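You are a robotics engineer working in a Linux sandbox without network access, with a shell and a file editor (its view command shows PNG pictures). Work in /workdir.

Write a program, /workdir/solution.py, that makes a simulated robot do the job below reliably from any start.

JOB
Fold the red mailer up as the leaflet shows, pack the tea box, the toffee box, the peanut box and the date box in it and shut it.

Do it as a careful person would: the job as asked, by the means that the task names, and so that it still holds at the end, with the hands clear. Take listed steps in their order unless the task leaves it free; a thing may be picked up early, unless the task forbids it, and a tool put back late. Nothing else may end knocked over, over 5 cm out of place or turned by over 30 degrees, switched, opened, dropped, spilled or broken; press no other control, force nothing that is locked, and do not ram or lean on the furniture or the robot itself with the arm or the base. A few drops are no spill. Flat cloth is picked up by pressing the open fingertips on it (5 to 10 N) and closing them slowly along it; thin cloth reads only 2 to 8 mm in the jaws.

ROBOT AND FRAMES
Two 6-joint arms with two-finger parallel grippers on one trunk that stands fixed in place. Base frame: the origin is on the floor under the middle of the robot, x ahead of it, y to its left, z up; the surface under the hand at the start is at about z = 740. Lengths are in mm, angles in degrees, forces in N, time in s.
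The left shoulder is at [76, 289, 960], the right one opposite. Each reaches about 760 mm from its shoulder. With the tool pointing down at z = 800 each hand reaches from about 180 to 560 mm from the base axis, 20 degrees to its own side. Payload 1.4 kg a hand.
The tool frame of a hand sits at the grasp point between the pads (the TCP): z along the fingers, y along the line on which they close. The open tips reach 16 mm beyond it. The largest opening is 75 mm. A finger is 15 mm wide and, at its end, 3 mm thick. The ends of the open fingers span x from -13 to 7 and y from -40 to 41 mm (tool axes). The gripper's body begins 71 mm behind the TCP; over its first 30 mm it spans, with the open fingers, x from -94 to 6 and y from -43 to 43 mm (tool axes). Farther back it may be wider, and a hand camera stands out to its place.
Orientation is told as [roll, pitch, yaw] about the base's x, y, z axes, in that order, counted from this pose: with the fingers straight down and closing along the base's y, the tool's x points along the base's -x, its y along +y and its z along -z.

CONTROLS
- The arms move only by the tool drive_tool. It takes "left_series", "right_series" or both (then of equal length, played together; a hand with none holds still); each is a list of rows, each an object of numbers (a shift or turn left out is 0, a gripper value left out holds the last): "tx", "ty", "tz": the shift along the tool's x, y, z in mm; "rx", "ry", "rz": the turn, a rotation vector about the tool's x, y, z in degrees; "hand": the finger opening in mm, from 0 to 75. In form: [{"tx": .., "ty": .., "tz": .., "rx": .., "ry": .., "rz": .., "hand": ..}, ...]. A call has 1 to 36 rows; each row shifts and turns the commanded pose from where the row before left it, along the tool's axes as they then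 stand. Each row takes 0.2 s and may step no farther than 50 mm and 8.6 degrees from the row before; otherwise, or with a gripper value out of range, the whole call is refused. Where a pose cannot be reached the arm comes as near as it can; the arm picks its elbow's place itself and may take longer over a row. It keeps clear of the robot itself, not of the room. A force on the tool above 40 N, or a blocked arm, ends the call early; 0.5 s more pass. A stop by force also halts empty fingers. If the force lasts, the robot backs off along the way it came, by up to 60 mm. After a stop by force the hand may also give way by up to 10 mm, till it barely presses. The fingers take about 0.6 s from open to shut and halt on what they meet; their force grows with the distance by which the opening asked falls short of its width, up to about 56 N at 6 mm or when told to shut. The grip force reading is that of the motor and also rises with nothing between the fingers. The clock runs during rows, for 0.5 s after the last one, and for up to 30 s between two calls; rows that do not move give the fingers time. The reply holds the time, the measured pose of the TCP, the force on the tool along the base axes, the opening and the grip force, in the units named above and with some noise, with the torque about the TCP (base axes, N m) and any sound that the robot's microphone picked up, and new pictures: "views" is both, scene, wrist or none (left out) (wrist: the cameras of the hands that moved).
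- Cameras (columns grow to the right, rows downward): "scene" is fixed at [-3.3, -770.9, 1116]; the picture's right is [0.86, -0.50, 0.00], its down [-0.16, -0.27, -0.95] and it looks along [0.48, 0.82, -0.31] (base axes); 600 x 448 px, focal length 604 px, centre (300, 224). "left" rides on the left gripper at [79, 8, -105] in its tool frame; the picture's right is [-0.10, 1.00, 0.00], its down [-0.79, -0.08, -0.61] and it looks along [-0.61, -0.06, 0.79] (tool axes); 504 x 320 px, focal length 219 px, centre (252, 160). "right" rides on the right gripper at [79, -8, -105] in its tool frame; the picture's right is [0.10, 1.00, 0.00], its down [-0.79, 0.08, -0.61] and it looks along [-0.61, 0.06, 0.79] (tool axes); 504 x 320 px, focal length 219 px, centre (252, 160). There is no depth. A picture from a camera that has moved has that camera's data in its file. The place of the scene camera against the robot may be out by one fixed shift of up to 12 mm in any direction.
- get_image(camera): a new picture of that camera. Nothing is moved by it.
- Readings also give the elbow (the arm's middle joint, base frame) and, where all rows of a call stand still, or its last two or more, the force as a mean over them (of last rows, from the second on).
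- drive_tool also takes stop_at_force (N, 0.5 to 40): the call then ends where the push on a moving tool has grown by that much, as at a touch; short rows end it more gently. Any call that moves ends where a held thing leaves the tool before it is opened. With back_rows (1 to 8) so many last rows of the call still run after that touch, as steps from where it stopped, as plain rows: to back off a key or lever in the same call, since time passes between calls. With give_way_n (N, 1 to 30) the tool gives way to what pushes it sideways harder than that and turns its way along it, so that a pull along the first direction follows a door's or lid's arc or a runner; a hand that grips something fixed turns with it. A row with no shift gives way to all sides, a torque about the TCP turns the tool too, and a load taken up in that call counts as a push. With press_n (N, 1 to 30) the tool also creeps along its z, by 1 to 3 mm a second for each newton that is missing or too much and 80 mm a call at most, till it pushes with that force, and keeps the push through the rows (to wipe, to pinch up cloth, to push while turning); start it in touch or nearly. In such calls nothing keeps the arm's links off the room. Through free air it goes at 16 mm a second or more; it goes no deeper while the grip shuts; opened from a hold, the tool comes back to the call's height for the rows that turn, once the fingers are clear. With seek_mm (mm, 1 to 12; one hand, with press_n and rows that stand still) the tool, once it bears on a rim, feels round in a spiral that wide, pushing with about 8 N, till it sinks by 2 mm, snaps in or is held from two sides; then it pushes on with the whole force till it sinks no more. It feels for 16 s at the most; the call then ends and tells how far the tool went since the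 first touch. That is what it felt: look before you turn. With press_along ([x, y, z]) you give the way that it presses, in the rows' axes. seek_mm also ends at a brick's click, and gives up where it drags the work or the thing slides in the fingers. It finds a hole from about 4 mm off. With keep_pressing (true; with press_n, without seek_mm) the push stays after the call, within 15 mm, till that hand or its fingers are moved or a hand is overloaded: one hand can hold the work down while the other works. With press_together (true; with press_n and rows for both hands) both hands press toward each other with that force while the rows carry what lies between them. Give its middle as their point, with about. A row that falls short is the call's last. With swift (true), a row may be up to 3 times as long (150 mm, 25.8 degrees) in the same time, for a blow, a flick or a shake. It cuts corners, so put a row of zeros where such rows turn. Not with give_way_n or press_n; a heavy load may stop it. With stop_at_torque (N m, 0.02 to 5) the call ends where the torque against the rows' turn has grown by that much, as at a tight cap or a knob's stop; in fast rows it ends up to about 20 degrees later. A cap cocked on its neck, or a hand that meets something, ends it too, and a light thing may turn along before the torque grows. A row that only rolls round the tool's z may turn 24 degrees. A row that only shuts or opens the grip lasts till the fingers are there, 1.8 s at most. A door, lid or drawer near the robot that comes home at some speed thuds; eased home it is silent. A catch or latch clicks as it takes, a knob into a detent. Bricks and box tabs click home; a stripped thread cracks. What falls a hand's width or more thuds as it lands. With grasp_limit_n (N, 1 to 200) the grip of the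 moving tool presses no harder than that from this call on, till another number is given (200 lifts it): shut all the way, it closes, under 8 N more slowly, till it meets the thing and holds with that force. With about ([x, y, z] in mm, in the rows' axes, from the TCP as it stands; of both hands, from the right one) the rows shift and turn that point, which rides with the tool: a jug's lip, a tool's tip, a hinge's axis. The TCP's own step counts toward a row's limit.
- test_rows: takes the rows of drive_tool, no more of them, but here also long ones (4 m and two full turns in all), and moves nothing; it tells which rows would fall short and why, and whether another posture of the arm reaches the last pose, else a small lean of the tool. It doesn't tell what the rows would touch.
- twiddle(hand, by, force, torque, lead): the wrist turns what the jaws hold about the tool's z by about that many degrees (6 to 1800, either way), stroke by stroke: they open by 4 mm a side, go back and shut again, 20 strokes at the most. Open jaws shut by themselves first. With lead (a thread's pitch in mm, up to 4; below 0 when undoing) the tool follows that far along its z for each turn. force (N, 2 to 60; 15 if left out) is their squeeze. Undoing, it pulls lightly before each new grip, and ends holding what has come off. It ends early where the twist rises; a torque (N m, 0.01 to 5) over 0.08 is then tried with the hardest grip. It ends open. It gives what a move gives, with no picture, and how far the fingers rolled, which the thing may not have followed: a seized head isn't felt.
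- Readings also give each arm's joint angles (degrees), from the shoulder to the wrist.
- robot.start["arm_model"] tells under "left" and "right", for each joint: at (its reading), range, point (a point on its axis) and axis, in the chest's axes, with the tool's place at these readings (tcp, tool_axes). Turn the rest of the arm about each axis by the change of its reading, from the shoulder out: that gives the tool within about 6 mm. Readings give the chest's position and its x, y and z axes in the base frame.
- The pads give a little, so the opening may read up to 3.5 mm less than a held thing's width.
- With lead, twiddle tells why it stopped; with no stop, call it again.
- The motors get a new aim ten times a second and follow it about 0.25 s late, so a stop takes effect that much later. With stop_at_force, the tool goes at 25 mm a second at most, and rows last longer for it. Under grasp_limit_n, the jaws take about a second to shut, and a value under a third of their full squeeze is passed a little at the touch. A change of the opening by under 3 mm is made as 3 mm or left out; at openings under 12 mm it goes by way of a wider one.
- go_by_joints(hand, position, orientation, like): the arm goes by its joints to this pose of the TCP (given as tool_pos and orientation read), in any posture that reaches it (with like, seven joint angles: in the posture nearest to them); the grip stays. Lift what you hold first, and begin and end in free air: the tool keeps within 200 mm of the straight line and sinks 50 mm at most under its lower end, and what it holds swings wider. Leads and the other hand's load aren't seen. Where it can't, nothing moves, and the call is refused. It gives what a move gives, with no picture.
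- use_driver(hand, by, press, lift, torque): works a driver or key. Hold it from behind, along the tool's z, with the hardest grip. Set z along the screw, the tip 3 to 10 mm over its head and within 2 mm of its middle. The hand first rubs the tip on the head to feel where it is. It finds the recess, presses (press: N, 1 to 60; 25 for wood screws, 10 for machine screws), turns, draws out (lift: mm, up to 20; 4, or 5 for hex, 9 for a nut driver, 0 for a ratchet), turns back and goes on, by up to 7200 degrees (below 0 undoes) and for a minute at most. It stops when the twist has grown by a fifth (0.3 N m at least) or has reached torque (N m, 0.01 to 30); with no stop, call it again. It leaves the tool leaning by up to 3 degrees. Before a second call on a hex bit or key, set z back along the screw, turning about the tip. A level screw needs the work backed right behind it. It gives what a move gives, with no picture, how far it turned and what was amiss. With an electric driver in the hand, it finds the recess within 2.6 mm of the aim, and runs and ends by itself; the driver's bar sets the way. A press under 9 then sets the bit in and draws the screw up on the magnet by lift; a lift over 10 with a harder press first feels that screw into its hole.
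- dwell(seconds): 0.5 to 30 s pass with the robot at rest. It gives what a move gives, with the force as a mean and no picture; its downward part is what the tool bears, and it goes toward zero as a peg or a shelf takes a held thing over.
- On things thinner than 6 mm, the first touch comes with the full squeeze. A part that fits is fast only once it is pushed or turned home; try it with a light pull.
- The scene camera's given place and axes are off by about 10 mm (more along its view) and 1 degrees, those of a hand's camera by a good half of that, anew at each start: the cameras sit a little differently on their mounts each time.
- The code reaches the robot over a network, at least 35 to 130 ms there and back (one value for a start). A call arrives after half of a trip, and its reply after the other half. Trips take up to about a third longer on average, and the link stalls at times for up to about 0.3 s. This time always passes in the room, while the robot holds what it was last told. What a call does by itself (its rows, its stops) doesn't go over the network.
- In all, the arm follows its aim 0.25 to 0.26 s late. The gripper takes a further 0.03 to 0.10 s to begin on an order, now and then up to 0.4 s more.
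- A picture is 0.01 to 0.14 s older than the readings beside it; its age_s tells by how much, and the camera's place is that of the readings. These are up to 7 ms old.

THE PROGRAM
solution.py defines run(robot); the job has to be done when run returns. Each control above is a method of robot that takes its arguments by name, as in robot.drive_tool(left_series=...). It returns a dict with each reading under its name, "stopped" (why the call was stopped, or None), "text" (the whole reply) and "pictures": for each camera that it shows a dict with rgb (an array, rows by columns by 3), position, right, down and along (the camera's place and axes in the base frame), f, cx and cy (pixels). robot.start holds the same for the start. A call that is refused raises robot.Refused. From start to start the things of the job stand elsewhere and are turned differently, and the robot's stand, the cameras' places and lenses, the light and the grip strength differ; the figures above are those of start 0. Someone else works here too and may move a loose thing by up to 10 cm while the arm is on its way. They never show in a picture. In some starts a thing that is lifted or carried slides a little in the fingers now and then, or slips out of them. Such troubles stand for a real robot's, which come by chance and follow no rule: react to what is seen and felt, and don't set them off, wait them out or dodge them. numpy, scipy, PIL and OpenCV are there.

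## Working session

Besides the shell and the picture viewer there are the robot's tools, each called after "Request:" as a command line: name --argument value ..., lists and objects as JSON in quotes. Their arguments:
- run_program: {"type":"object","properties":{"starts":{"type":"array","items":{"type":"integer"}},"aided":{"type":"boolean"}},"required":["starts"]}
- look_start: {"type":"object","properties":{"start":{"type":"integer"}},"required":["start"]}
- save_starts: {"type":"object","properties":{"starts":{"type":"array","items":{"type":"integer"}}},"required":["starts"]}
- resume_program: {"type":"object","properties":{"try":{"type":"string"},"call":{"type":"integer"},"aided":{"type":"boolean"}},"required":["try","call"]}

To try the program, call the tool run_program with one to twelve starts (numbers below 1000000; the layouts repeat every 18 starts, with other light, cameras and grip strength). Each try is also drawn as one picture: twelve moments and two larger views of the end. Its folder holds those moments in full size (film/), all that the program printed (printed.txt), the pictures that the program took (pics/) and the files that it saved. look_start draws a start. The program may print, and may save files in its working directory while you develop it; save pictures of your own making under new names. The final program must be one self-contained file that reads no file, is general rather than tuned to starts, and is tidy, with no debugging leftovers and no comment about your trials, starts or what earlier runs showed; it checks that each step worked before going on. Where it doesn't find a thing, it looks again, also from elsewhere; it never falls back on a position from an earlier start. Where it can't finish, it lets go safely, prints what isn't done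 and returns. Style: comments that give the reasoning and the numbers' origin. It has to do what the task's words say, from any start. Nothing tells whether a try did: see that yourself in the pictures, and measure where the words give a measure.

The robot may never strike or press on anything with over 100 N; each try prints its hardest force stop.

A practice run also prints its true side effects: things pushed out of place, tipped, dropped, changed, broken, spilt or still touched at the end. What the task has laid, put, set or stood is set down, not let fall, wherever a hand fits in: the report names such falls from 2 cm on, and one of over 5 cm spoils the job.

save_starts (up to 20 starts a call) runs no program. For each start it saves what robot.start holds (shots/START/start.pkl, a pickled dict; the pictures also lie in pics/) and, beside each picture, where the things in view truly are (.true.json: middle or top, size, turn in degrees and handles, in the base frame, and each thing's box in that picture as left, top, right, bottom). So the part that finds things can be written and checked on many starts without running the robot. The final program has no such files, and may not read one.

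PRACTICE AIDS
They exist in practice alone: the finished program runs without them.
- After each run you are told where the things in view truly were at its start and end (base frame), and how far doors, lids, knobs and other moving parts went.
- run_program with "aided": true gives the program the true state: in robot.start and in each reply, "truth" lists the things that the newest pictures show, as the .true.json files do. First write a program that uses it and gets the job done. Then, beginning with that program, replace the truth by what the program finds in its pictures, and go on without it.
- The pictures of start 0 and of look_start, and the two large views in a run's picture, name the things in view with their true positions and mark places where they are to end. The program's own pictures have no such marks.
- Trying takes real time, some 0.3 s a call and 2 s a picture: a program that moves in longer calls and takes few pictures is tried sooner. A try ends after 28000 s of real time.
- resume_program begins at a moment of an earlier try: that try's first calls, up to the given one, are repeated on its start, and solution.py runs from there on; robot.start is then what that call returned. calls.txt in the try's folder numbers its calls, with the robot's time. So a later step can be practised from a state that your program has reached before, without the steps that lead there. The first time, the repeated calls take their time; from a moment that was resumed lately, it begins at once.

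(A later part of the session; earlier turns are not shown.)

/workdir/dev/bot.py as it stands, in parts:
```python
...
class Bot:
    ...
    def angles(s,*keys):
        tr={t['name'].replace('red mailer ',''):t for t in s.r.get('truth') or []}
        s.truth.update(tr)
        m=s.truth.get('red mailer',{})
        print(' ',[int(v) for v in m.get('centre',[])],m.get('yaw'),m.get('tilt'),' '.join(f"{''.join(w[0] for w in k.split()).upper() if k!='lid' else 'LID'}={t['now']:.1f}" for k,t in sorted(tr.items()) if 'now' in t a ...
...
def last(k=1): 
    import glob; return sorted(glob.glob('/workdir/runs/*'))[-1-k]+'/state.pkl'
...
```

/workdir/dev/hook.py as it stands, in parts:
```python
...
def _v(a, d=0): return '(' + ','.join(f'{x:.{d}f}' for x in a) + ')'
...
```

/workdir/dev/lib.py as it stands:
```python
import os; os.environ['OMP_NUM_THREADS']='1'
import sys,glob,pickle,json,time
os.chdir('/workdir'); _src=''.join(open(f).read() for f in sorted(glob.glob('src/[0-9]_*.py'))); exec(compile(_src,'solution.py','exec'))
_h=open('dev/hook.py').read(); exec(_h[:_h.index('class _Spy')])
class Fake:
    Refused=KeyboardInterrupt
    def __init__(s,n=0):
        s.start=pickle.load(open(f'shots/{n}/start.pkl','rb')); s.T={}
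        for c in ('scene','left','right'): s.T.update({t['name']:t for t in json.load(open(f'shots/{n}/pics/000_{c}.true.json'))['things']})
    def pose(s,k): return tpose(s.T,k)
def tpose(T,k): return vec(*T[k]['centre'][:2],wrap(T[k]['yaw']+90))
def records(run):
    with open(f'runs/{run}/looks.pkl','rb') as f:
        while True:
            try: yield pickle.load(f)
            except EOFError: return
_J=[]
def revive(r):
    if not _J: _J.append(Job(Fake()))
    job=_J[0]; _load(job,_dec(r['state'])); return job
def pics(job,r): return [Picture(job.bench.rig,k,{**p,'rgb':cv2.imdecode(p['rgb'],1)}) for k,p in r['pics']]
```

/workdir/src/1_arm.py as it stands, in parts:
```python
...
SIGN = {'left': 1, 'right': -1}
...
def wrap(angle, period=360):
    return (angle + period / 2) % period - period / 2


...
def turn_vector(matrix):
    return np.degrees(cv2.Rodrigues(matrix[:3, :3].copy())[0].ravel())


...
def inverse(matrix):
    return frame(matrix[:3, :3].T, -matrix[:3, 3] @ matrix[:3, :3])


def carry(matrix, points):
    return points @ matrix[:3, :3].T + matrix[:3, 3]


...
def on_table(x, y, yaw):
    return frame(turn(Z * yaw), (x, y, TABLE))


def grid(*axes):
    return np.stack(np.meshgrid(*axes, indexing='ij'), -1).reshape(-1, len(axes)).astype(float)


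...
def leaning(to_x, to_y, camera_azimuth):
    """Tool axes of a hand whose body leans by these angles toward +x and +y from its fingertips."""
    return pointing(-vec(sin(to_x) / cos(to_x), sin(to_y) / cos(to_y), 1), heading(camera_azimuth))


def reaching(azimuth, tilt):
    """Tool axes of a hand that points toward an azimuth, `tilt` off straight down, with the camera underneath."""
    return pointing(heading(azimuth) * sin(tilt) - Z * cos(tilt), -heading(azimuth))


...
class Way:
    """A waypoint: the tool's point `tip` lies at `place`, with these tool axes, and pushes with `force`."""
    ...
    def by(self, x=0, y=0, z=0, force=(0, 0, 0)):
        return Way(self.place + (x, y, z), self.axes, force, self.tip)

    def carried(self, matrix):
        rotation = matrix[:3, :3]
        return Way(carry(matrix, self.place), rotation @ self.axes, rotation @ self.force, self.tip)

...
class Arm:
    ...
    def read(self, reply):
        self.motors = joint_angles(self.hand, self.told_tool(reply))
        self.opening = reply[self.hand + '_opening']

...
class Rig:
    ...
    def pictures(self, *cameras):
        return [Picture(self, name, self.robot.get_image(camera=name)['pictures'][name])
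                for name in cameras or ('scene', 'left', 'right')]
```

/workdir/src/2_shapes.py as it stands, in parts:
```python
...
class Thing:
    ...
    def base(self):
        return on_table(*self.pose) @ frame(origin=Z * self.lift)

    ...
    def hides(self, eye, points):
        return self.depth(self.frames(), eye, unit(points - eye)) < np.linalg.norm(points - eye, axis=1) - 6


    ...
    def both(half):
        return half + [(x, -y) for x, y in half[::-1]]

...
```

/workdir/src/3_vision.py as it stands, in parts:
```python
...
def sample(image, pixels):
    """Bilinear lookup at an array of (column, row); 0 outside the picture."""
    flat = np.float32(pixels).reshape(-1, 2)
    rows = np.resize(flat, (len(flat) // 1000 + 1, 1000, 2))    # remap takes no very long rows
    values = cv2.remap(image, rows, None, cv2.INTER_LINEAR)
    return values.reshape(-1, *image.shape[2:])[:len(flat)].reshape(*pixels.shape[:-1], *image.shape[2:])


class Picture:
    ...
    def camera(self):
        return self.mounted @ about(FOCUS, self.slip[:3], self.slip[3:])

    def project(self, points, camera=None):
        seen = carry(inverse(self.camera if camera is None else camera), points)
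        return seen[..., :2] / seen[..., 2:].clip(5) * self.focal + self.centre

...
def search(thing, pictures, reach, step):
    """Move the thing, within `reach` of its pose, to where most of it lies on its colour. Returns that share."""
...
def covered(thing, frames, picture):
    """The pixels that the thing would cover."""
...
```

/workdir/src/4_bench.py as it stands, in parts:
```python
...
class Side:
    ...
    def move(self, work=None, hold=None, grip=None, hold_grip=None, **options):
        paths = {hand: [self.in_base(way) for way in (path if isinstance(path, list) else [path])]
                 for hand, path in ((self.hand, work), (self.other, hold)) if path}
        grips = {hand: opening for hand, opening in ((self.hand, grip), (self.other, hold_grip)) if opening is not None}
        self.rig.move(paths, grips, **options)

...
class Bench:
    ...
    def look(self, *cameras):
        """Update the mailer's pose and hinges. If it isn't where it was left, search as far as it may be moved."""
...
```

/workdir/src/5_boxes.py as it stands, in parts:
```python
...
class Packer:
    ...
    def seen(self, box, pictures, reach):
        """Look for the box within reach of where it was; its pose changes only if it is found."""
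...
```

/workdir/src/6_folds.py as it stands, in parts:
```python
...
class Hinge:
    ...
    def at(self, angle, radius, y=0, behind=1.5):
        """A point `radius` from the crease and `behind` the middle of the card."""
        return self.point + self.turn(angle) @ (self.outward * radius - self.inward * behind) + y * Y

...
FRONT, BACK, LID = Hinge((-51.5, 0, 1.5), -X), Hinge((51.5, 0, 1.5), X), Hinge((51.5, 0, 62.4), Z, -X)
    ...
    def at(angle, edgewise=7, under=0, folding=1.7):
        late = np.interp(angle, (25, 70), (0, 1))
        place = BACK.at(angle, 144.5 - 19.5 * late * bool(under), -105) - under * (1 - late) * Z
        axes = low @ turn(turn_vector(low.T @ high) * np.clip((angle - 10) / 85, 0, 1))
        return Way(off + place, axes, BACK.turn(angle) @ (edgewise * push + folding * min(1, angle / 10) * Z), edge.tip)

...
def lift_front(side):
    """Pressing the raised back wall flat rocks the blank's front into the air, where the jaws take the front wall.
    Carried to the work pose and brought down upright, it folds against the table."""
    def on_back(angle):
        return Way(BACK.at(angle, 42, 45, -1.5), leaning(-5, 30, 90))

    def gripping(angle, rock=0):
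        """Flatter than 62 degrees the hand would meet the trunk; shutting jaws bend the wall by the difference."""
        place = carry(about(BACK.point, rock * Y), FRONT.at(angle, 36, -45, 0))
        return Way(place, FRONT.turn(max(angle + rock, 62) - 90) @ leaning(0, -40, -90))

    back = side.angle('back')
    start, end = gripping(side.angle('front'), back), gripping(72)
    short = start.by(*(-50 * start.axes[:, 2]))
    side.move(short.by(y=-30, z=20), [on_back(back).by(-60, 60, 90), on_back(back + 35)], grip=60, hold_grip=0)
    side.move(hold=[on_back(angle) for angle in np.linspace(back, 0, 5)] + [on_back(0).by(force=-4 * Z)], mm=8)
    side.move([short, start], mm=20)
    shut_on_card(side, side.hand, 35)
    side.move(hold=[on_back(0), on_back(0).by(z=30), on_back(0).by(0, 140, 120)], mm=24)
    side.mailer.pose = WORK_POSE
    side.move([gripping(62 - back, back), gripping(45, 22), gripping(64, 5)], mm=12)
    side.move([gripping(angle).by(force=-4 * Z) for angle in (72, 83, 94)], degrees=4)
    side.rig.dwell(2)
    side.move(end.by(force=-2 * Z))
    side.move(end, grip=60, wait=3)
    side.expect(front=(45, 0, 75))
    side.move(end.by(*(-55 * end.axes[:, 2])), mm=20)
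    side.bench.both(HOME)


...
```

View /workdir/tmp/m.png

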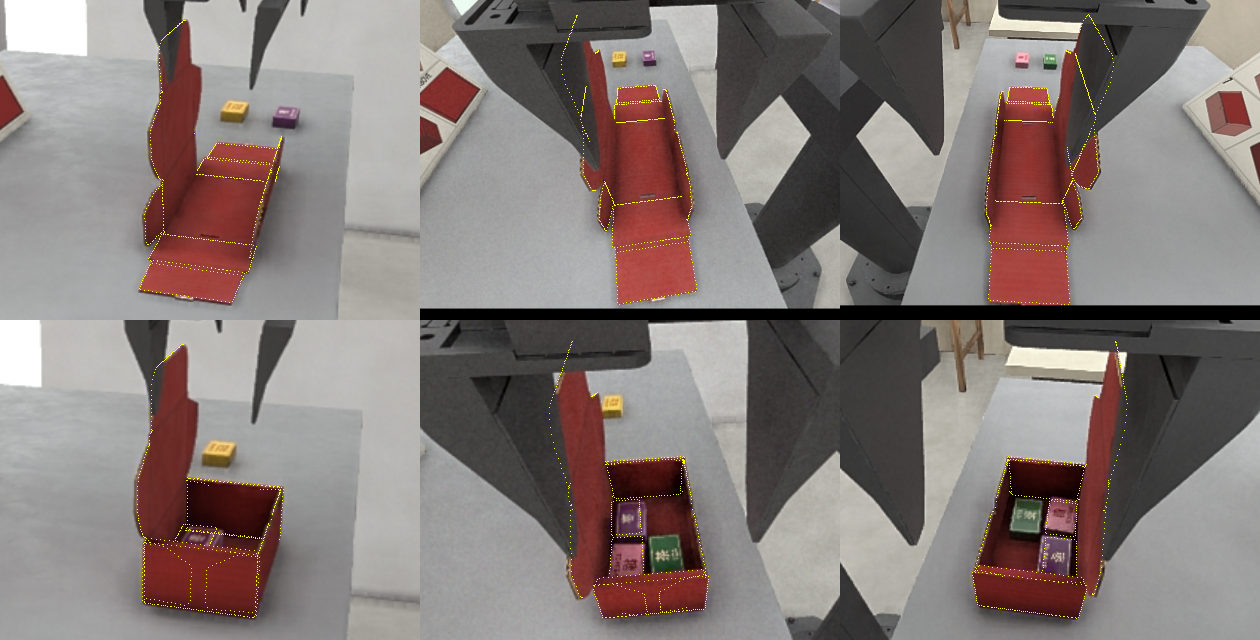

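```bash
cd /workdir; cat > tmp/b2.py <<'E'
exec(open('/workdir/dev/lib.py').read())
sys.path.insert(0,'dev'); from mont import mont
ims=[]
for r in records(sys.argv[1]):
    if r['kind']=='look' and str(r['n']) in sys.argv[2:]:
        job=revive(r); b=job.bench; P=pics(job,r)[-3:]
        for box in b.boxes:
            t=tpose(r['T'],box.name)+b.gauge
            if abs(t[1])>100: continue
            box.pose=t+(4,4,0); box.lift=3; ok=job.packer.seen(box,P,30); d=box.pose-t; d[2]=wrap(d[2],180); box.pose=t
            S=carry(box.base,grid((-12,12),(-24,-18,18,24),[18])); np.set_printoptions(precision=2)
            print(box.name,ok,_v(d),[np.median(sample(p.hsv,p.project(S).round())[~b.mailer.hides(p.camera[:3,3],S)],0) for p in P[1:]])
E
python3 tmp/b2.py 051_start1 420 445
```

```text
tea box True (0,-1,-0) [array([120.75,   0.36,   0.32], dtype=float32), array([111.69,   0.29,   0.36], dtype=float32)]
toffee box True (0,-1,1) [array([350.14,   0.42,   0.66], dtype=float32), array([350.7 ,   0.39,   0.58], dtype=float32)]
date box True (-2,0,1) [array([323.59,   0.44,   0.36], dtype=float32), array([318.53,   0.28,   0.41], dtype=float32)]
tea box True (0,-0,0) [array([121.61,   0.34,   0.32], dtype=float32), array([110.5 ,   0.28,   0.38], dtype=float32)]
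toffee box True (1,-1,1) [array([350.27,   0.4 ,   0.67], dtype=float32), array([350.78,   0.4 ,   0.59], dtype=float32)]
date box True (-0,-0,2) [array([322.59,   0.45,   0.35], dtype=float32), array([320.2 ,   0.38,   0.38], dtype=float32)]
```

```bash
cd /workdir; ./ed <<'E'
@@ 3
-PRIOR * min(
==>
-.3 * min(
@@ 3
/ NEUTRAL) + colour[covered(thing, frames, picture)].sum() / AREA
==>
/ .1) + colour[covered(thing, frames, picture)].sum() / 15
@@ 3
PRIOR, NEUTRAL, AREA = .3, .1, 15
==>
@@ 4
HOME = Way((-10, -175, 205), leaning(0, -5, -90))   
==>
HOME = Way((8, -175, 205), leaning(0, -5, -90))     
@@ 4
                self.unsure = {}
                return pictures
==>
                self.unsure, moved = {}, mailer.base @ inverse(on_table(*pose))
                for box in self.boxes:
                    if box.lift:                                # packed boxes go along
                        box.pose = np.r_[carry(moved, box.base[:3, 3])[:2], box.pose[2] + turn_vector(moved)[2]]
                return pictures
@@ 6
    def on_back(angle):
        return Way(BACK.at(angle, 42, 45, -1.5), leaning(-5, 30, 90))
==>
    def on_lid(angle, radius=105):
        return Way(BACK.at(angle, radius, 30, -1.5), leaning(-20, 25, 90))
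@@ 6
[on_back(back).by(-60, 60, 90), on_back(back + 35)], grip=60, hold_grip=0)
...
mm=8)
==>
[on_lid(back).by(-80, 80, 80), on_lid(back + 14, 120)], grip=60, hold_grip=0)
    side.move(hold=[on_lid(angle, 105 + angle / 4) for angle in np.linspace(back, 0, 5)] + [on_lid(0).by(force=-4 * Z)], mm=12)
@@ 6
    """Pressing the raised back wall flat rocks
==>
    """Pressing the raised lid flat rocks
@@ 5
            if self.seen(box, self.rig.pictures() if view else pictures, 660):
                return
==>
            if self.seen(box, self.rig.pictures() if view else pictures, 660):
                return
            box.pose = before
@@ 5
        box.lift = 0
        for view
==>
        before = box.pose
        for view
@@ 5
        return support > .4
==>
        inside = (abs(carry(inverse(self.mailer.base), box.base[:3, 3])[:2]) < (50, 86)).all()
        box.lift = 3 * (inside and min(self.mailer.angles[hand + ' outer'] for hand in SIGN) > 45)
        return support > .4
@@ 5
        box.pose, box.lift = np.r_[carry(self.mailer.base, place)[:2], self.mailer.pose[2]], 3
...
        if not seen:
==>
        box.pose, box.lift = np.r_[carry(self.mailer.base, place)[:2], self.mailer.pose[2]], 3
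        self.rig.move({hand: [Way((-40, 200 * SIGN[hand], 110), reaching(0, 22)).carried(self.mailer.base)]})
        self.bench.both(HOME)
        if not self.seen(box, self.bench.look(), 30):
E
cat > s <<'E'
#!/usr/bin/env python3
"""s [run] [-b] [-l]: compact summary of a multi-start run"""
import sys,glob,re
D=sorted(glob.glob('/workdir/runs/*')); n=sys.argv[1] if len(sys.argv)>1 and sys.argv[1][0]!='-' else D[-1].split('/')[-1][:3]
for d in D:
    if not d.split('/')[-1].startswith(n): continue
    out='#'+d.split('_start')[-1]; last={}; said=set()
    for l in open(d+'/out.txt'):
        l=l.rstrip()
        if l.startswith('  .'):
            k=l.split()[0]
            if re.search('thud|crack',l): out+=f' [{k} thud]'
            continue
        if l.startswith('  seen'):
            w=l.split(); e=max(abs(int(x)) for x in w[5][2:-1].split(','))
            if '-b' in sys.argv or (w[3]=='True' and e>11) or len(w)>7: out+=' ['+' '.join(w[1:4]+w[5:])+']'
            continue
        if l.startswith('== end'): out+=' '+l[3:]; continue
        if l.startswith('=='): w=l.split(); out+=('\n'+''.join(x[0] for x in w[1:-2])+w[-2] if '-l' in sys.argv else ' |'); continue
        if l.startswith(' look'):
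            w=l.split(); bad=float(w[4][1:])<.7 or max(abs(int(x)) for x in w[3][2:-1].split(','))>3
            if bad: out+=f' L{w[1]}{w[3]}{w[4]}'
            elif len(w)==6: out+='.'
            for a,e,t,q in re.findall(r'(\w+)=(-?\d+)/(-?\d+)(\??)',l):
                if abs(int(e)-int(t))>(12 if a[-1] in 'ERI' else 7): out+=f' {a}{e}/{t}{q}'
                elif abs(int(t)-last.get(a,0))>10 and a not in('LR','RR','LO','RO'): out+=f' {a}{t}'
                last[a]=int(t)
            continue
        if l.startswith(' survey'): out+=' m'+l.split()[-1]; continue
        l=re.sub(r'Not done.*|Trying to [^:]*: |Looking for the [^:]*: ','',l)[:130]; out+=f' [{k} {l if l not in said else "~"}]'; said.add(l)
    print(out)
E
./dry 17 | sed -n '/lift the back/,$p' | grep -v "^==\|put:\|pick "; ./mk
```

```text
   lift_back:1202 22 r8-arm22:9@16 r6-arm22:10@17
   lift_back:1205 9 r8-arm22:7@2Traceback (most recent call last):
  File "/workdir/./dry", line 77, in <module>
    print('LAYOUT',n); F=Fake(n); run(F); print('time',round(F.t),'calls',F.n)
                                  ~~~^^^
  File "solution.py", line 1565, in run
    def _load(job, s):
                ^^^^^^
  File "/workdir/./dry", line 74, in ach
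    a0(self,what,*a)
    ~~^^^^^^^^^^^^^^
  File "solution.py", line 1550, in achieve
  File "solution.py", line 1509, in <lambda>
    ('lift the back wall', fold(lift_back, right), past(right, 'back', 30), 4),
                    ^^^^^^^^^^^^
  File "solution.py", line 1235, in lift_front
    def crease_back(side):
                        ^^
NameError: name 'on_back' is not defined
```

```bash
cd /workdir; sed -i 's/side.move(hold=\[on_back(0), on_back(0).by(z=30), on_back(0).by(0, 140, 120)\], mm=24)/side.move(hold=[on_lid(0), on_lid(0).by(z=30), on_lid(0).by(-40, 160, 130)], mm=24)/' src/6_folds.py; ./dry 17 | sed -n '/lift the back/,$p' | grep -v "^==\|put:\|pick "; ./mk
```

```text
   lift_back:1202 22 r8-arm22:9@16 r6-arm22:10@17
   lift_back:1205 9 r8-arm22:7@2
   pack:1107 13 r4-tuck:2@5
   pack:1107 13 l4-tuck:2@5
   shut_lid:1451 11 l0-tuck:2@10
The mailer is folded, packed and shut.
time 612 calls 276
```

Request:
run_program --starts '[18,20,21,24,26,29,30,33]' --aided true

```text
start 18: the program ran to its end; ended at 0 s after 0 calls; force stops 0; side effects: none; picture: runs/052_start18/film.png
truly, at the start (base frame, mm): red mailer middle [434.0, -33.0, 741.0], turned -116.0 degrees; tea box middle [622.0, 195.0, 749.0], turned 154.0 degrees; red mailer inside top [438.0, -34.0, 743.0], turned -116.0 degrees; toffee box middle [391.0, 245.0, 749.0], turned -84.0 degrees; peanut box middle [538.0, -379.0, 749.0], turned 90.0 degrees; date box middle [623.0, -273.0, 749.0], turned -30.0 degrees; red mailer front wall middle [361.0, 4.0, 741.0], turned to 0.0 degrees (shut 90.0, open 0.0); red mailer left front ear middle [412.0, 104.0, 741.0], turned to -0.0 degrees (shut 90.0, open 0.0); red mailer right front ear middle [312.0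, -98.0, 741.0], turned to -0.0 degrees (shut 90.0, open 0.0); red mailer left outer wall middle [489.0, 78.0, 741.0], turned to -0.0 degrees (shut 90.0, open 0.0); red mailer left wall top middle [504.0, 109.0, 741.0], turned to -0.0 degrees (shut 90.0, open 0.0); red mailer left inner wall middle [519.0, 138.0, 741.0], turned to -0.0 degrees (shut 90.0, open 0.0); red mailer right outer wall middle [379.0, -144.0, 741.0], turned to -0.0 degrees (shut 90.0, open 0.0); red mailer back wall middle [508.0, -69.0, 741.0], turned to -0.0 degrees (shut 90.0, open 0.0); red mailer left back ear middle [556.0, 32.0, 741.0], turned to 0.0 degrees (shut 90.0, open 0.0); red mailer right wall top middle [364.0, -174.0, 741.0], turned to -0.0 degrees (shut 90.0, open 0.0)
truly, at the end (base frame, mm): red mailer middle [434.0, -33.0, 741.0], turned -116.0 degrees; tea box middle [622.0, 195.0, 749.0], turned 154.0 degrees; red mailer inside top [438.0, -34.0, 743.0], turned -116.0 degrees; toffee box middle [391.0, 245.0, 749.0], turned -84.0 degrees; peanut box middle [538.0, -379.0, 749.0], turned 90.0 degrees; date box middle [623.0, -273.0, 749.0], turned -30.0 degrees; red mailer front wall middle [361.0, 4.0, 741.0], turned to 0.0 degrees (shut 90.0, open 0.0); red mailer left front ear middle [412.0, 104.0, 741.0], turned to -0.0 degrees (shut 90.0, open 0.0); red mailer right front ear middle [312.0, -98.0, 741.0], turned to -0.0 degrees (shut 90.0, open 0.0); red mailer left outer wall middle [489.0, 78.0, 741.0], turned to -0.0 degrees (shut 90.0, open 0.0); red mailer left wall top middle [504.0, 109.0, 741.0], turned to -0.0 degrees (shut 90.0, open 0.0); red mailer left inner wall middle [519.0, 138.0, 741.0], turned to -0.0 degrees (shut 90.0, open 0.0); red mailer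 right outer wall middle [379.0, -144.0, 741.0], turned to -0.0 degrees (shut 90.0, open 0.0); red mailer back wall middle [508.0, -69.0, 741.0], turned to -0.0 degrees (shut 90.0, open 0.0); red mailer left back ear middle [556.0, 32.0, 741.0], turned to 0.0 degrees (shut 90.0, open 0.0); red mailer right wall top middle [364.0, -174.0, 741.0], turned to -0.0 degrees (shut 90.0, open 0.0)
truly, parts that move: red mailer front wall turns from 90 (shut) to 0 (open) degrees: 0 at the start, 0 to 0 on the way, 0 at the end; red mailer left front ear turns from 90 (shut) to 0 (open) degrees: -0 at the start, -0 to -0 on the way, -0 at the end; red mailer right front ear turns from 90 (shut) to 0 (open) degrees: -0 at the start, -0 to -0 on the way, -0 at the end; red mailer left outer wall turns from 90 (shut) to 0 (open) degrees: -0 at the start, -0 to -0 on the way, -0 at the end; red mailer left wall top turns from 90 (shut) to 0 (open) degrees: -0 at the start, -0 to -0 on the way, -0 at the end; red mailer left inner wall turns from 90 (shut) to 0 (open) degrees: -0 at the start, -0 to -0 on the way, -0 at the end; red mailer right outer wall turns from 90 (shut) to 0 (open) degrees: -0 at the start, -0 to -0 on the way, -0 at the end; red mailer back wall turns from 90 (shut) to 0 (open) degrees: -0 at the start, -0 to -0 on the way, -0 at the end

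start 20: the program ran to its end; ended at 0 s after 0 calls; force stops 0; side effects: none; picture: runs/052_start20/film.png
truly, at the start (base frame, mm): red mailer middle [455.0, -42.0, 741.0], turned -85.0 degrees; tea box middle [665.0, 293.0, 749.0], turned 81.0 degrees; red mailer inside top [459.0, -42.0, 743.0], turned -85.0 degrees; toffee box middle [482.0, 299.0, 749.0], turned -99.0 degrees; peanut box middle [557.0, -346.0, 749.0], turned -158.0 degrees; date box middle [489.0, -442.0, 749.0], turned -46.0 degrees; red mailer left front ear middle [365.0, 63.0, 741.0], turned to -0.0 degrees (shut 90.0, open 0.0); red mailer left outer wall middle [445.0, 81.0, 741.0], turned to -0.0 degrees (shut 90.0, open 0.0); red mailer left wall top middle [442.0, 115.0, 741.0], turned to -0.0 degrees (shut 90.0, open 0.0); red mailer left inner wall middle [439.0, 148.0, 741.0], turned to -0.0 degrees (shut 90.0, open 0.0); red mailer front wall middle [373.0, -49.0, 741.0], turned to 0.0 degrees (shut 90.0, open 0.0); red mailer left back ear middle [526.0, 76.0, 741.0], turned to 0.0 degrees (shut 90.0, open 0.0); red mailer right front ear middle [384.0, -161.0, 741.0], turned to -0.0 degrees (shut 90.0, open 0.0); red mailer back wall middle [537.0, -36.0, 741.0], turned to -0.0 degrees (shut 90.0, open 0.0); red mailer right outer wall middle [465.0, -166.0, 741.0], turned to -0.0 degrees (shut 90.0, open 0.0); red mailer right wall top middle [468.0, -200.0, 741.0], turned to -0.0 degrees (shut 90.0, open 0.0)
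truly, at the end (base frame, mm): red mailer middle [455.0, -42.0, 741.0], turned -85.0 degrees; tea box middle [665.0, 293.0, 749.0], turned 81.0 degrees; red mailer inside top [459.0, -42.0, 743.0], turned -85.0 degrees; toffee box middle [482.0, 299.0, 749.0], turned -99.0 degrees; peanut box middle [557.0, -346.0, 749.0], turned -158.0 degrees; date box middle [489.0, -442.0, 749.0], turned -46.0 degrees; red mailer left front ear middle [365.0, 63.0, 741.0], turned to -0.0 degrees (shut 90.0, open 0.0); red mailer left outer wall middle [445.0, 81.0, 741.0], turned to -0.0 degrees (shut 90.0, open 0.0); red mailer left wall top middle [442.0, 115.0, 741.0], turned to -0.0 degrees (shut 90.0, open 0.0); red mailer left inner wall middle [439.0, 148.0, 741.0], turned to -0.0 degrees (shut 90.0, open 0.0); red mailer front wall middle [373.0, -49.0, 741.0], turned to 0.0 degrees (shut 90.0, open 0.0); red mailer left back ear middle [526.0, 76.0, 741.0], turned to 0.0 degrees (shut 90.0, open 0.0); red mailer right front ear middle [384.0, -161.0, 741.0], turned to -0.0 degrees (shut 90.0, open 0.0); red mailer back wall middle [537.0, -36.0, 741.0], turned to -0.0 degrees (shut 90.0, open 0.0); red mailer right outer wall middle [465.0, -166.0, 741.0], turned to -0.0 degrees (shut 90.0, open 0.0); red mailer right wall top middle [468.0, -200.0, 741.0], turned to -0.0 degrees (shut 90.0, open 0.0)
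truly, parts that move: red mailer left front ear turns from 90 (shut) to 0 (open) degrees: -0 at the start, -0 to -0 on the way, -0 at the end; red mailer left outer wall turns from 90 (shut) to 0 (open) degrees: -0 at the start, -0 to -0 on the way, -0 at the end; red mailer left wall top turns from 90 (shut) to 0 (open) degrees: -0 at the start, -0 to -0 on the way, -0 at the end; red mailer left inner wall turns from 90 (shut) to 0 (open) degrees: -0 at the start, -0 to -0 on the way, -0 at the end; red mailer front wall turns from 90 (shut) to 0 (open) degrees: 0 at the start, 0 to 0 on the way, 0 at the end; red mailer left back ear turns from 90 (shut) to 0 (open) degrees: 0 at the start, 0 to 0 on the way, 0 at the end; red mailer right front ear turns from 90 (shut) to 0 (open) degrees: -0 at the start, -0 to -0 on the way, -0 at the end; red mailer back wall turns from 90 (shut) to 0 (open) degrees: -0 at the start, -0 to -0 on the way, -0 at the end

start 21: the program ran to its end; ended at 0 s after 0 calls; force stops 0; side effects: none; picture: runs/052_start21/film.png
truly, at the start (base frame, mm): red mailer middle [415.0, 22.0, 741.0], turned -171.0 degrees; tea box middle [432.0, 280.0, 749.0], turned 134.0 degrees; red mailer inside top [416.0, 19.0, 743.0], turned -171.0 degrees; toffee box middle [346.0, 187.0, 749.0], turned -117.0 degrees; peanut box middle [323.0, -317.0, 749.0], turned 170.0 degrees; date box middle [467.0, -444.0, 749.0], turned -39.0 degrees; red mailer right front ear middle [291.0, 85.0, 741.0], turned to -0.0 degrees (shut 90.0, open 0.0); red mailer front wall middle [402.0, 103.0, 741.0], turned to 0.0 degrees (shut 90.0, open 0.0); red mailer right outer wall middle [292.0, 3.0, 741.0], turned to -0.0 degrees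 (shut 90.0, open 0.0); red mailer right wall top middle [259.0, -2.0, 741.0], turned to -0.0 degrees (shut 90.0, open 0.0); red mailer right inner wall middle [226.0, -7.0, 741.0], turned to -0.0 degrees (shut 90.0, open 0.0); red mailer right lid wing middle [337.0, -154.0, 741.0], turned to 0.0 degrees (shut 90.0, open 0.0); red mailer right back ear middle [316.0, -74.0, 741.0], turned to 0.0 degrees (shut 90.0, open 0.0); red mailer left front ear middle [514.0, 119.0, 741.0], turned to -0.0 degrees (shut 90.0, open 0.0); red mailer back wall middle [428.0, -59.0, 741.0], turned to -0.0 degrees (shut 90.0, open 0.0); red mailer lid middle [440.0, -138.0, 741.0], turned to -0.0 degrees (shut 90.0, open 0.0)
truly, at the end (base frame, mm): red mailer middle [415.0, 22.0, 741.0], turned -171.0 degrees; tea box middle [432.0, 280.0, 749.0], turned 134.0 degrees; red mailer inside top [416.0, 19.0, 743.0], turned -171.0 degrees; toffee box middle [346.0, 187.0, 749.0], turned -117.0 degrees; peanut box middle [323.0, -317.0, 749.0], turned 170.0 degrees; date box middle [467.0, -444.0, 749.0], turned -39.0 degrees; red mailer right front ear middle [291.0, 85.0, 741.0], turned to -0.0 degrees (shut 90.0, open 0.0); red mailer front wall middle [402.0, 103.0, 741.0], turned to 0.0 degrees (shut 90.0, open 0.0); red mailer right outer wall middle [292.0, 3.0, 741.0], turned to -0.0 degrees (shut 90.0, open 0.0); red mailer right wall top middle [259.0, -2.0, 741.0], turned to -0.0 degrees (shut 90.0, open 0.0); red mailer right inner wall middle [226.0, -7.0, 741.0], turned to -0.0 degrees (shut 90.0, open 0.0); red mailer right lid wing middle [337.0, -154.0, 741.0], turned to 0.0 degrees (shut 90.0, open 0.0); red mailer right back ear middle [316.0, -74.0, 741.0], turned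 to 0.0 degrees (shut 90.0, open 0.0); red mailer left front ear middle [514.0, 119.0, 741.0], turned to -0.0 degrees (shut 90.0, open 0.0); red mailer back wall middle [428.0, -59.0, 741.0], turned to -0.0 degrees (shut 90.0, open 0.0); red mailer lid middle [440.0, -138.0, 741.0], turned to -0.0 degrees (shut 90.0, open 0.0)
truly, parts that move: red mailer right front ear turns from 90 (shut) to 0 (open) degrees: -0 at the start, -0 to -0 on the way, -0 at the end; red mailer front wall turns from 90 (shut) to 0 (open) degrees: 0 at the start, 0 to 0 on the way, 0 at the end; red mailer right outer wall turns from 90 (shut) to 0 (open) degrees: -0 at the start, -0 to -0 on the way, -0 at the end; red mailer right wall top turns from 90 (shut) to 0 (open) degrees: -0 at the start, -0 to -0 on the way, -0 at the end; red mailer right inner wall turns from 90 (shut) to 0 (open) degrees: -0 at the start, -0 to -0 on the way, -0 at the end; red mailer right lid wing turns from 90 (shut) to 0 (open) degrees: 0 at the start, 0 to 0 on the way, 0 at the end; red mailer right back ear turns from 90 (shut) to 0 (open) degrees: 0 at the start, 0 to 0 on the way, 0 at the end; red mailer left front ear turns from 90 (shut) to 0 (open) degrees: -0 at the start, -0 to -0 on the way, -0 at the end

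start 24: the program ran to its end; ended at 0 s after 0 calls; force stops 0; side effects: none; picture: runs/052_start24/film.png
truly, at the start (base frame, mm): red mailer middle [336.0, -204.0, 741.0], turned -129.0 degrees; tea box middle [510.0, 166.0, 749.0], turned 113.0 degrees; red mailer inside top [339.0, -206.0, 743.0], turned -129.0 degrees; toffee box middle [394.0, 161.0, 749.0], turned 120.0 degrees; peanut box middle [534.0, -520.0, 749.0], turned 38.0 degrees; date box middle [404.0, -528.0, 749.0], turned -93.0 degrees; red mailer right back ear middle [327.0, -342.0, 741.0], turned to 0.0 degrees (shut 90.0, open 0.0); red mailer left front ear middle [345.0, -66.0, 741.0], turned to -0.0 degrees (shut 90.0, open 0.0); red mailer right wall top middle [236.0, -326.0, 741.0], turned to -0.0 degrees (shut 90.0, open 0.0); red mailer right inner wall middle [215.0, -352.0, 741.0], turned to -0.0 degrees (shut 90.0, open 0.0); red mailer right outer wall middle [258.0, -300.0, 741.0], turned to -0.0 degrees (shut 90.0, open 0.0); red mailer right lid wing middle [396.0, -388.0, 741.0], turned to 0.0 degrees (shut 90.0, open 0.0); red mailer front wall middle [273.0, -152.0, 741.0], turned to 0.0 degrees (shut 90.0, open 0.0); red mailer back wall middle [400.0, -256.0, 741.0], turned to -0.0 degrees (shut 90.0, open 0.0); red mailer left outer wall middle [415.0, -108.0, 741.0], turned to -0.0 degrees (shut 90.0, open 0.0); red mailer right front ear middle [203.0, -240.0, 741.0], turned to -0.0 degrees (shut 90.0, open 0.0)
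truly, at the end (base frame, mm): red mailer middle [336.0, -204.0, 741.0], turned -129.0 degrees; tea box middle [510.0, 166.0, 749.0], turned 113.0 degrees; red mailer inside top [339.0, -206.0, 743.0], turned -129.0 degrees; toffee box middle [394.0, 161.0, 749.0], turned 120.0 degrees; peanut box middle [534.0, -520.0, 749.0], turned 38.0 degrees; date box middle [404.0, -528.0, 749.0], turned -93.0 degrees; red mailer right back ear middle [327.0, -342.0, 741.0], turned to 0.0 degrees (shut 90.0, open 0.0); red mailer left front ear middle [345.0, -66.0, 741.0], turned to -0.0 degrees (shut 90.0, open 0.0); red mailer right wall top middle [236.0, -326.0, 741.0], turned to -0.0 degrees (shut 90.0, open 0.0); red mailer right inner wall middle [215.0, -352.0, 741.0], turned to -0.0 degrees (shut 90.0, open 0.0); red mailer right outer wall middle [258.0, -300.0, 741.0], turned to -0.0 degrees (shut 90.0, open 0.0); red mailer right lid wing middle [396.0, -388.0, 741.0], turned to 0.0 degrees (shut 90.0, open 0.0); red mailer front wall middle [273.0, -152.0, 741.0], turned to 0.0 degrees (shut 90.0, open 0.0); red mailer back wall middle [400.0, -256.0, 741.0], turned to -0.0 degrees (shut 90.0, open 0.0); red mailer left outer wall middle [415.0, -108.0, 741.0], turned to -0.0 degrees (shut 90.0, open 0.0); red mailer right front ear middle [203.0, -240.0, 741.0], turned to -0.0 degrees (shut 90.0, open 0.0)
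truly, parts that move: red mailer right back ear turns from 90 (shut) to 0 (open) degrees: 0 at the start, 0 to 0 on the way, 0 at the end; red mailer left front ear turns from 90 (shut) to 0 (open) degrees: -0 at the start, -0 to -0 on the way, -0 at the end; red mailer right wall top turns from 90 (shut) to 0 (open) degrees: -0 at the start, -0 to -0 on the way, -0 at the end; red mailer right inner wall turns from 90 (shut) to 0 (open) degrees: -0 at the start, -0 to -0 on the way, -0 at the end; red mailer right outer wall turns from 90 (shut) to 0 (open) degrees: -0 at the start, -0 to -0 on the way, -0 at the end; red mailer right lid wing turns from 90 (shut) to 0 (open) degrees: 0 at the start, 0 to 0 on the way, 0 at the end; red mailer front wall turns from 90 (shut) to 0 (open) degrees: 0 at the start, 0 to 0 on the way, 0 at the end; red mailer back wall turns from 90 (shut) to 0 (open) degrees: -0 at the start, -0 to -0 on the way, -0 at the end

start 26: the program ran to its end; ended at 0 s after 0 calls; force stops 0; side effects: none; picture: runs/052_start26/film.png
truly, at the start (base frame, mm): red mailer middle [460.0, 101.0, 741.0], turned 113.0 degrees; tea box middle [343.0, 415.0, 749.0], turned -173.0 degrees; red mailer inside top [456.0, 99.0, 743.0], turned 113.0 degrees; toffee box middle [287.0, 275.0, 749.0], turned -175.0 degrees; peanut box middle [343.0, -175.0, 749.0], turned -19.0 degrees; date box middle [540.0, -212.0, 749.0], turned 86.0 degrees; red mailer left lid wing middle [351.0, -59.0, 741.0], turned to 0.0 degrees (shut 90.0, open 0.0); red mailer left back ear middle [430.0, -34.0, 741.0], turned to 0.0 degrees (shut 90.0, open 0.0); red mailer tuck flap middle [240.0, 7.0, 741.0], turned to -0.0 degrees (shut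 90.0, open 0.0); red mailer lid middle [311.0, 37.0, 741.0], turned to -0.0 degrees (shut 90.0, open 0.0); red mailer back wall middle [384.0, 69.0, 741.0], turned to -0.0 degrees (shut 90.0, open 0.0); red mailer right inner wall middle [385.0, 276.0, 741.0], turned to -0.0 degrees (shut 90.0, open 0.0); red mailer right back ear middle [342.0, 173.0, 741.0], turned to 0.0 degrees (shut 90.0, open 0.0); red mailer right wall top middle [398.0, 246.0, 741.0], turned to -0.0 degrees (shut 90.0, open 0.0); red mailer left outer wall middle [509.0, -13.0, 741.0], turned to -0.0 degrees (shut 90.0, open 0.0); red mailer left wall top middle [522.0, -44.0, 741.0], turned to -0.0 degrees (shut 90.0, open 0.0)
truly, at the end (base frame, mm): red mailer middle [460.0, 101.0, 741.0], turned 113.0 degrees; tea box middle [343.0, 415.0, 749.0], turned -173.0 degrees; red mailer inside top [456.0, 99.0, 743.0], turned 113.0 degrees; toffee box middle [287.0, 275.0, 749.0], turned -175.0 degrees; peanut box middle [343.0, -175.0, 749.0], turned -19.0 degrees; date box middle [540.0, -212.0, 749.0], turned 86.0 degrees; red mailer left lid wing middle [351.0, -59.0, 741.0], turned to 0.0 degrees (shut 90.0, open 0.0); red mailer left back ear middle [430.0, -34.0, 741.0], turned to 0.0 degrees (shut 90.0, open 0.0); red mailer tuck flap middle [240.0, 7.0, 741.0], turned to -0.0 degrees (shut 90.0, open 0.0); red mailer lid middle [311.0, 37.0, 741.0], turned to -0.0 degrees (shut 90.0, open 0.0); red mailer back wall middle [384.0, 69.0, 741.0], turned to -0.0 degrees (shut 90.0, open 0.0); red mailer right inner wall middle [385.0, 276.0, 741.0], turned to -0.0 degrees (shut 90.0, open 0.0); red mailer right back ear middle [342.0, 173.0, 741.0], turned to 0.0 degrees (shut 90.0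, open 0.0); red mailer right wall top middle [398.0, 246.0, 741.0], turned to -0.0 degrees (shut 90.0, open 0.0); red mailer left outer wall middle [509.0, -13.0, 741.0], turned to -0.0 degrees (shut 90.0, open 0.0); red mailer left wall top middle [522.0, -44.0, 741.0], turned to -0.0 degrees (shut 90.0, open 0.0)
truly, parts that move: red mailer left lid wing turns from 90 (shut) to 0 (open) degrees: 0 at the start, 0 to 0 on the way, 0 at the end; red mailer left back ear turns from 90 (shut) to 0 (open) degrees: 0 at the start, 0 to 0 on the way, 0 at the end; red mailer tuck flap turns from 90 (shut) to 0 (open) degrees: -0 at the start, -0 to -0 on the way, -0 at the end; red mailer lid turns from 90 (shut) to 0 (open) degrees: -0 at the start, -0 to -0 on the way, -0 at the end; red mailer back wall turns from 90 (shut) to 0 (open) degrees: -0 at the start, -0 to -0 on the way, -0 at the end; red mailer right inner wall turns from 90 (shut) to 0 (open) degrees: -0 at the start, -0 to -0 on the way, -0 at the end; red mailer right back ear turns from 90 (shut) to 0 (open) degrees: 0 at the start, 0 to 0 on the way, 0 at the end; red mailer right wall top turns from 90 (shut) to 0 (open) degrees: -0 at the start, -0 to -0 on the way, -0 at the end

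start 29: the program ran to its end; ended at 0 s after 0 calls; force stops 0; side effects: none; picture: runs/052_start29/film.png
truly, at the start (base frame, mm): red mailer middle [482.0, -96.0, 741.0], turned -99.0 degrees; tea box middle [613.0, 77.0, 749.0], turned 170.0 degrees; red mailer inside top [486.0, -97.0, 743.0], turned -99.0 degrees; toffee box middle [579.0, 267.0, 749.0], turned 152.0 degrees; peanut box middle [468.0, -405.0, 749.0], turned 161.0 degrees; date box middle [683.0, -310.0, 749.0], turned -23.0 degrees; red mailer left front ear middle [421.0, 28.0, 741.0], turned to -0.0 degrees (shut 90.0, open 0.0); red mailer right front ear middle [384.0, -194.0, 741.0], turned to -0.0 degrees (shut 90.0, open 0.0); red mailer front wall middle [402.0, -83.0, 741.0], turned to 0.0 degrees (shut 90.0, open 0.0); red mailer left wall top middle [508.0, 60.0, 741.0], turned to -0.0 degrees (shut 90.0, open 0.0); red mailer left inner wall middle [513.0, 92.0, 741.0], turned to -0.0 degrees (shut 90.0, open 0.0); red mailer left outer wall middle [502.0, 26.0, 741.0], turned to -0.0 degrees (shut 90.0, open 0.0); red mailer right outer wall middle [462.0, -219.0, 741.0], turned to -0.0 degrees (shut 90.0, open 0.0); red mailer right wall top middle [456.0, -252.0, 741.0], turned to -0.0 degrees (shut 90.0, open 0.0); red mailer right inner wall middle [451.0, -284.0, 741.0], turned to -0.0 degrees (shut 90.0, open 0.0); red mailer left back ear middle [580.0, 2.0, 741.0], turned to 0.0 degrees (shut 90.0, open 0.0)
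truly, at the end (base frame, mm): red mailer middle [482.0, -96.0, 741.0], turned -99.0 degrees; tea box middle [613.0, 77.0, 749.0], turned 170.0 degrees; red mailer inside top [486.0, -97.0, 743.0], turned -99.0 degrees; toffee box middle [579.0, 267.0, 749.0], turned 152.0 degrees; peanut box middle [468.0, -405.0, 749.0], turned 161.0 degrees; date box middle [683.0, -310.0, 749.0], turned -23.0 degrees; red mailer left front ear middle [421.0, 28.0, 741.0], turned to -0.0 degrees (shut 90.0, open 0.0); red mailer right front ear middle [384.0, -194.0, 741.0], turned to -0.0 degrees (shut 90.0, open 0.0); red mailer front wall middle [402.0, -83.0, 741.0], turned to 0.0 degrees (shut 90.0, open 0.0); red mailer left wall top middle [508.0, 60.0, 741.0], turned to -0.0 degrees (shut 90.0, open 0.0); red mailer left inner wall middle [513.0, 92.0, 741.0], turned to -0.0 degrees (shut 90.0, open 0.0); red mailer left outer wall middle [502.0, 26.0, 741.0], turned to -0.0 degrees (shut 90.0, open 0.0); red mailer right outer wall middle [462.0, -219.0, 741.0], turned to -0.0 degrees (shut 90.0, open 0.0); red mailer right wall top middle [456.0, -252.0, 741.0], turned to -0.0 degrees (shut 90.0, open 0.0); red mailer right inner wall middle [451.0, -284.0, 741.0], turned to -0.0 degrees (shut 90.0, open 0.0); red mailer left back ear middle [580.0, 2.0, 741.0], turned to 0.0 degrees (shut 90.0, open 0.0)
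truly, parts that move: red mailer left front ear turns from 90 (shut) to 0 (open) degrees: -0 at the start, -0 to -0 on the way, -0 at the end; red mailer right front ear turns from 90 (shut) to 0 (open) degrees: -0 at the start, -0 to -0 on the way, -0 at the end; red mailer front wall turns from 90 (shut) to 0 (open) degrees: 0 at the start, 0 to 0 on the way, 0 at the end; red mailer left wall top turns from 90 (shut) to 0 (open) degrees: -0 at the start, -0 to -0 on the way, -0 at the end; red mailer left inner wall turns from 90 (shut) to 0 (open) degrees: -0 at the start, -0 to -0 on the way, -0 at the end; red mailer left outer wall turns from 90 (shut) to 0 (open) degrees: -0 at the start, -0 to -0 on the way, -0 at the end; red mailer right outer wall turns from 90 (shut) to 0 (open) degrees: -0 at the start, -0 to -0 on the way, -0 at the end; red mailer right wall top turns from 90 (shut) to 0 (open) degrees: -0 at the start, -0 to -0 on the way, -0 at the end

start 30: the program ran to its end; ended at 0 s after 0 calls; force stops 0; side effects: none; picture: runs/052_start30/film.png
truly, at the start (base frame, mm): red mailer middle [471.0, -69.0, 741.0], turned -64.0 degrees; tea box middle [452.0, 321.0, 749.0], turned 129.0 degrees; red mailer inside top [475.0, -68.0, 743.0], turned -64.0 degrees; toffee box middle [686.0, 220.0, 749.0], turned 27.0 degrees; peanut box middle [328.0, -327.0, 749.0], turned 25.0 degrees; date box middle [444.0, -396.0, 749.0], turned 141.0 degrees; red mailer right front ear middle [447.0, -206.0, 741.0], turned to -0.0 degrees (shut 90.0, open 0.0); red mailer front wall middle [397.0, -105.0, 741.0], turned to 0.0 degrees (shut 90.0, open 0.0); red mailer right outer wall middle [524.0, -181.0, 741.0], turned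 to -0.0 degrees (shut 90.0, open 0.0); red mailer right wall top middle [539.0, -212.0, 741.0], turned to -0.0 degrees (shut 90.0, open 0.0); red mailer right inner wall middle [553.0, -241.0, 741.0], turned to -0.0 degrees (shut 90.0, open 0.0); red mailer left front ear middle [350.0, -3.0, 741.0], turned to -0.0 degrees (shut 90.0, open 0.0); red mailer right back ear middle [592.0, -136.0, 741.0], turned to 0.0 degrees (shut 90.0, open 0.0); red mailer left outer wall middle [417.0, 43.0, 741.0], turned to -0.0 degrees (shut 90.0, open 0.0); red mailer back wall middle [545.0, -34.0, 741.0], turned to -0.0 degrees (shut 90.0, open 0.0); red mailer left wall top middle [403.0, 73.0, 741.0], turned to -0.0 degrees (shut 90.0, open 0.0)
truly, at the end (base frame, mm): red mailer middle [471.0, -69.0, 741.0], turned -64.0 degrees; tea box middle [452.0, 321.0, 749.0], turned 129.0 degrees; red mailer inside top [475.0, -68.0, 743.0], turned -64.0 degrees; toffee box middle [686.0, 220.0, 749.0], turned 27.0 degrees; peanut box middle [328.0, -327.0, 749.0], turned 25.0 degrees; date box middle [444.0, -396.0, 749.0], turned 141.0 degrees; red mailer right front ear middle [447.0, -206.0, 741.0], turned to -0.0 degrees (shut 90.0, open 0.0); red mailer front wall middle [397.0, -105.0, 741.0], turned to 0.0 degrees (shut 90.0, open 0.0); red mailer right outer wall middle [524.0, -181.0, 741.0], turned to -0.0 degrees (shut 90.0, open 0.0); red mailer right wall top middle [539.0, -212.0, 741.0], turned to -0.0 degrees (shut 90.0, open 0.0); red mailer right inner wall middle [553.0, -241.0, 741.0], turned to -0.0 degrees (shut 90.0, open 0.0); red mailer left front ear middle [350.0, -3.0, 741.0], turned to -0.0 degrees (shut 90.0, open 0.0); red mailer right back ear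 middle [592.0, -136.0, 741.0], turned to 0.0 degrees (shut 90.0, open 0.0); red mailer left outer wall middle [417.0, 43.0, 741.0], turned to -0.0 degrees (shut 90.0, open 0.0); red mailer back wall middle [545.0, -34.0, 741.0], turned to -0.0 degrees (shut 90.0, open 0.0); red mailer left wall top middle [403.0, 73.0, 741.0], turned to -0.0 degrees (shut 90.0, open 0.0)
truly, parts that move: red mailer right front ear turns from 90 (shut) to 0 (open) degrees: -0 at the start, -0 to -0 on the way, -0 at the end; red mailer front wall turns from 90 (shut) to 0 (open) degrees: 0 at the start, 0 to 0 on the way, 0 at the end; red mailer right outer wall turns from 90 (shut) to 0 (open) degrees: -0 at the start, -0 to -0 on the way, -0 at the end; red mailer right wall top turns from 90 (shut) to 0 (open) degrees: -0 at the start, -0 to -0 on the way, -0 at the end; red mailer right inner wall turns from 90 (shut) to 0 (open) degrees: -0 at the start, -0 to -0 on the way, -0 at the end; red mailer left front ear turns from 90 (shut) to 0 (open) degrees: -0 at the start, -0 to -0 on the way, -0 at the end; red mailer right back ear turns from 90 (shut) to 0 (open) degrees: 0 at the start, 0 to 0 on the way, 0 at the end; red mailer left outer wall turns from 90 (shut) to 0 (open) degrees: -0 at the start, -0 to -0 on the way, -0 at the end

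start 33: the program ran to its end; ended at 0 s after 0 calls; force stops 0; side effects: none; picture: runs/052_start33/film.png
truly, at the start (base frame, mm): red mailer middle [403.0, -84.0, 741.0], turned -141.0 degrees; tea box middle [497.0, 267.0, 749.0], turned -179.0 degrees; red mailer inside top [406.0, -87.0, 743.0], turned -141.0 degrees; toffee box middle [556.0, 178.0, 749.0], turned 63.0 degrees; peanut box middle [411.0, -455.0, 749.0], turned -38.0 degrees; date box middle [619.0, -356.0, 749.0], turned -42.0 degrees; red mailer right back ear middle [366.0, -217.0, 741.0], turned to 0.0 degrees (shut 90.0, open 0.0); red mailer right lid wing middle [423.0, -276.0, 741.0], turned to 0.0 degrees (shut 90.0, open 0.0); red mailer right outer wall middle [306.0, -162.0, 741.0], turned to -0.0 degrees (shut 90.0, open 0.0); red mailer right wall top middle [280.0, -183.0, 741.0], turned to -0.0 degrees (shut 90.0, open 0.0); red mailer right inner wall middle [254.0, -204.0, 741.0], turned to -0.0 degrees (shut 90.0, open 0.0); red mailer back wall middle [454.0, -148.0, 741.0], turned to -0.0 degrees (shut 90.0, open 0.0); red mailer lid middle [505.0, -211.0, 741.0], turned to -0.0 degrees (shut 90.0, open 0.0); red mailer right front ear middle [265.0, -92.0, 741.0], turned to -0.0 degrees (shut 90.0, open 0.0); red mailer tuck flap middle [553.0, -271.0, 741.0], turned to -0.0 degrees (shut 90.0, open 0.0); red mailer front wall middle [352.0, -21.0, 741.0], turned to 0.0 degrees (shut 90.0, open 0.0)
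truly, at the end (base frame, mm): red mailer middle [403.0, -84.0, 741.0], turned -141.0 degrees; tea box middle [497.0, 267.0, 749.0], turned -179.0 degrees; red mailer inside top [406.0, -87.0, 743.0], turned -141.0 degrees; toffee box middle [556.0, 178.0, 749.0], turned 63.0 degrees; peanut box middle [411.0, -455.0, 749.0], turned -38.0 degrees; date box middle [619.0, -356.0, 749.0], turned -42.0 degrees; red mailer right back ear middle [366.0, -217.0, 741.0], turned to 0.0 degrees (shut 90.0, open 0.0); red mailer right lid wing middle [423.0, -276.0, 741.0], turned to 0.0 degrees (shut 90.0, open 0.0); red mailer right outer wall middle [306.0, -162.0, 741.0], turned to -0.0 degrees (shut 90.0, open 0.0); red mailer right wall top middle [280.0, -183.0, 741.0], turned to -0.0 degrees (shut 90.0, open 0.0); red mailer right inner wall middle [254.0, -204.0, 741.0], turned to -0.0 degrees (shut 90.0, open 0.0); red mailer back wall middle [454.0, -148.0, 741.0], turned to -0.0 degrees (shut 90.0, open 0.0); red mailer lid middle [505.0, -211.0, 741.0], turned to -0.0 degrees (shut 90.0, open 0.0); red mailer right front ear middle [265.0, -92.0, 741.0], turned to -0.0 degrees (shut 90.0, open 0.0); red mailer tuck flap middle [553.0, -271.0, 741.0], turned to -0.0 degrees (shut 90.0, open 0.0); red mailer front wall middle [352.0, -21.0, 741.0], turned to 0.0 degrees (shut 90.0, open 0.0)
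truly, parts that move: red mailer right back ear turns from 90 (shut) to 0 (open) degrees: 0 at the start, 0 to 0 on the way, 0 at the end; red mailer right lid wing turns from 90 (shut) to 0 (open) degrees: 0 at the start, 0 to 0 on the way, 0 at the end; red mailer right outer wall turns from 90 (shut) to 0 (open) degrees: -0 at the start, -0 to -0 on the way, -0 at the end; red mailer right wall top turns from 90 (shut) to 0 (open) degrees: -0 at the start, -0 to -0 on the way, -0 at the end; red mailer right inner wall turns from 90 (shut) to 0 (open) degrees: -0 at the start, -0 to -0 on the way, -0 at the end; red mailer back wall turns from 90 (shut) to 0 (open) degrees: -0 at the start, -0 to -0 on the way, -0 at the end; red mailer lid turns from 90 (shut) to 0 (open) degrees: -0 at the start, -0 to -0 on the way, -0 at the end; red mailer right front ear turns from 90 (shut) to 0 (open) degrees: -0 at the start, -0 to -0 on the way, -0 at the end
```

```bash
cd /workdir; ./s | cut -c1-900
```

```text
Traceback (most recent call last):
  File "/workdir/./s", line 30, in <module>
    l=re.sub(r'Not done.*|Trying to [^:]*: |Looking for the [^:]*: ','',l)[:130]; out+=f' [{k} {l if l not in said else "~"}]'; said.add(l)
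                                                                                            ^
NameError: name 'k' is not defined
```

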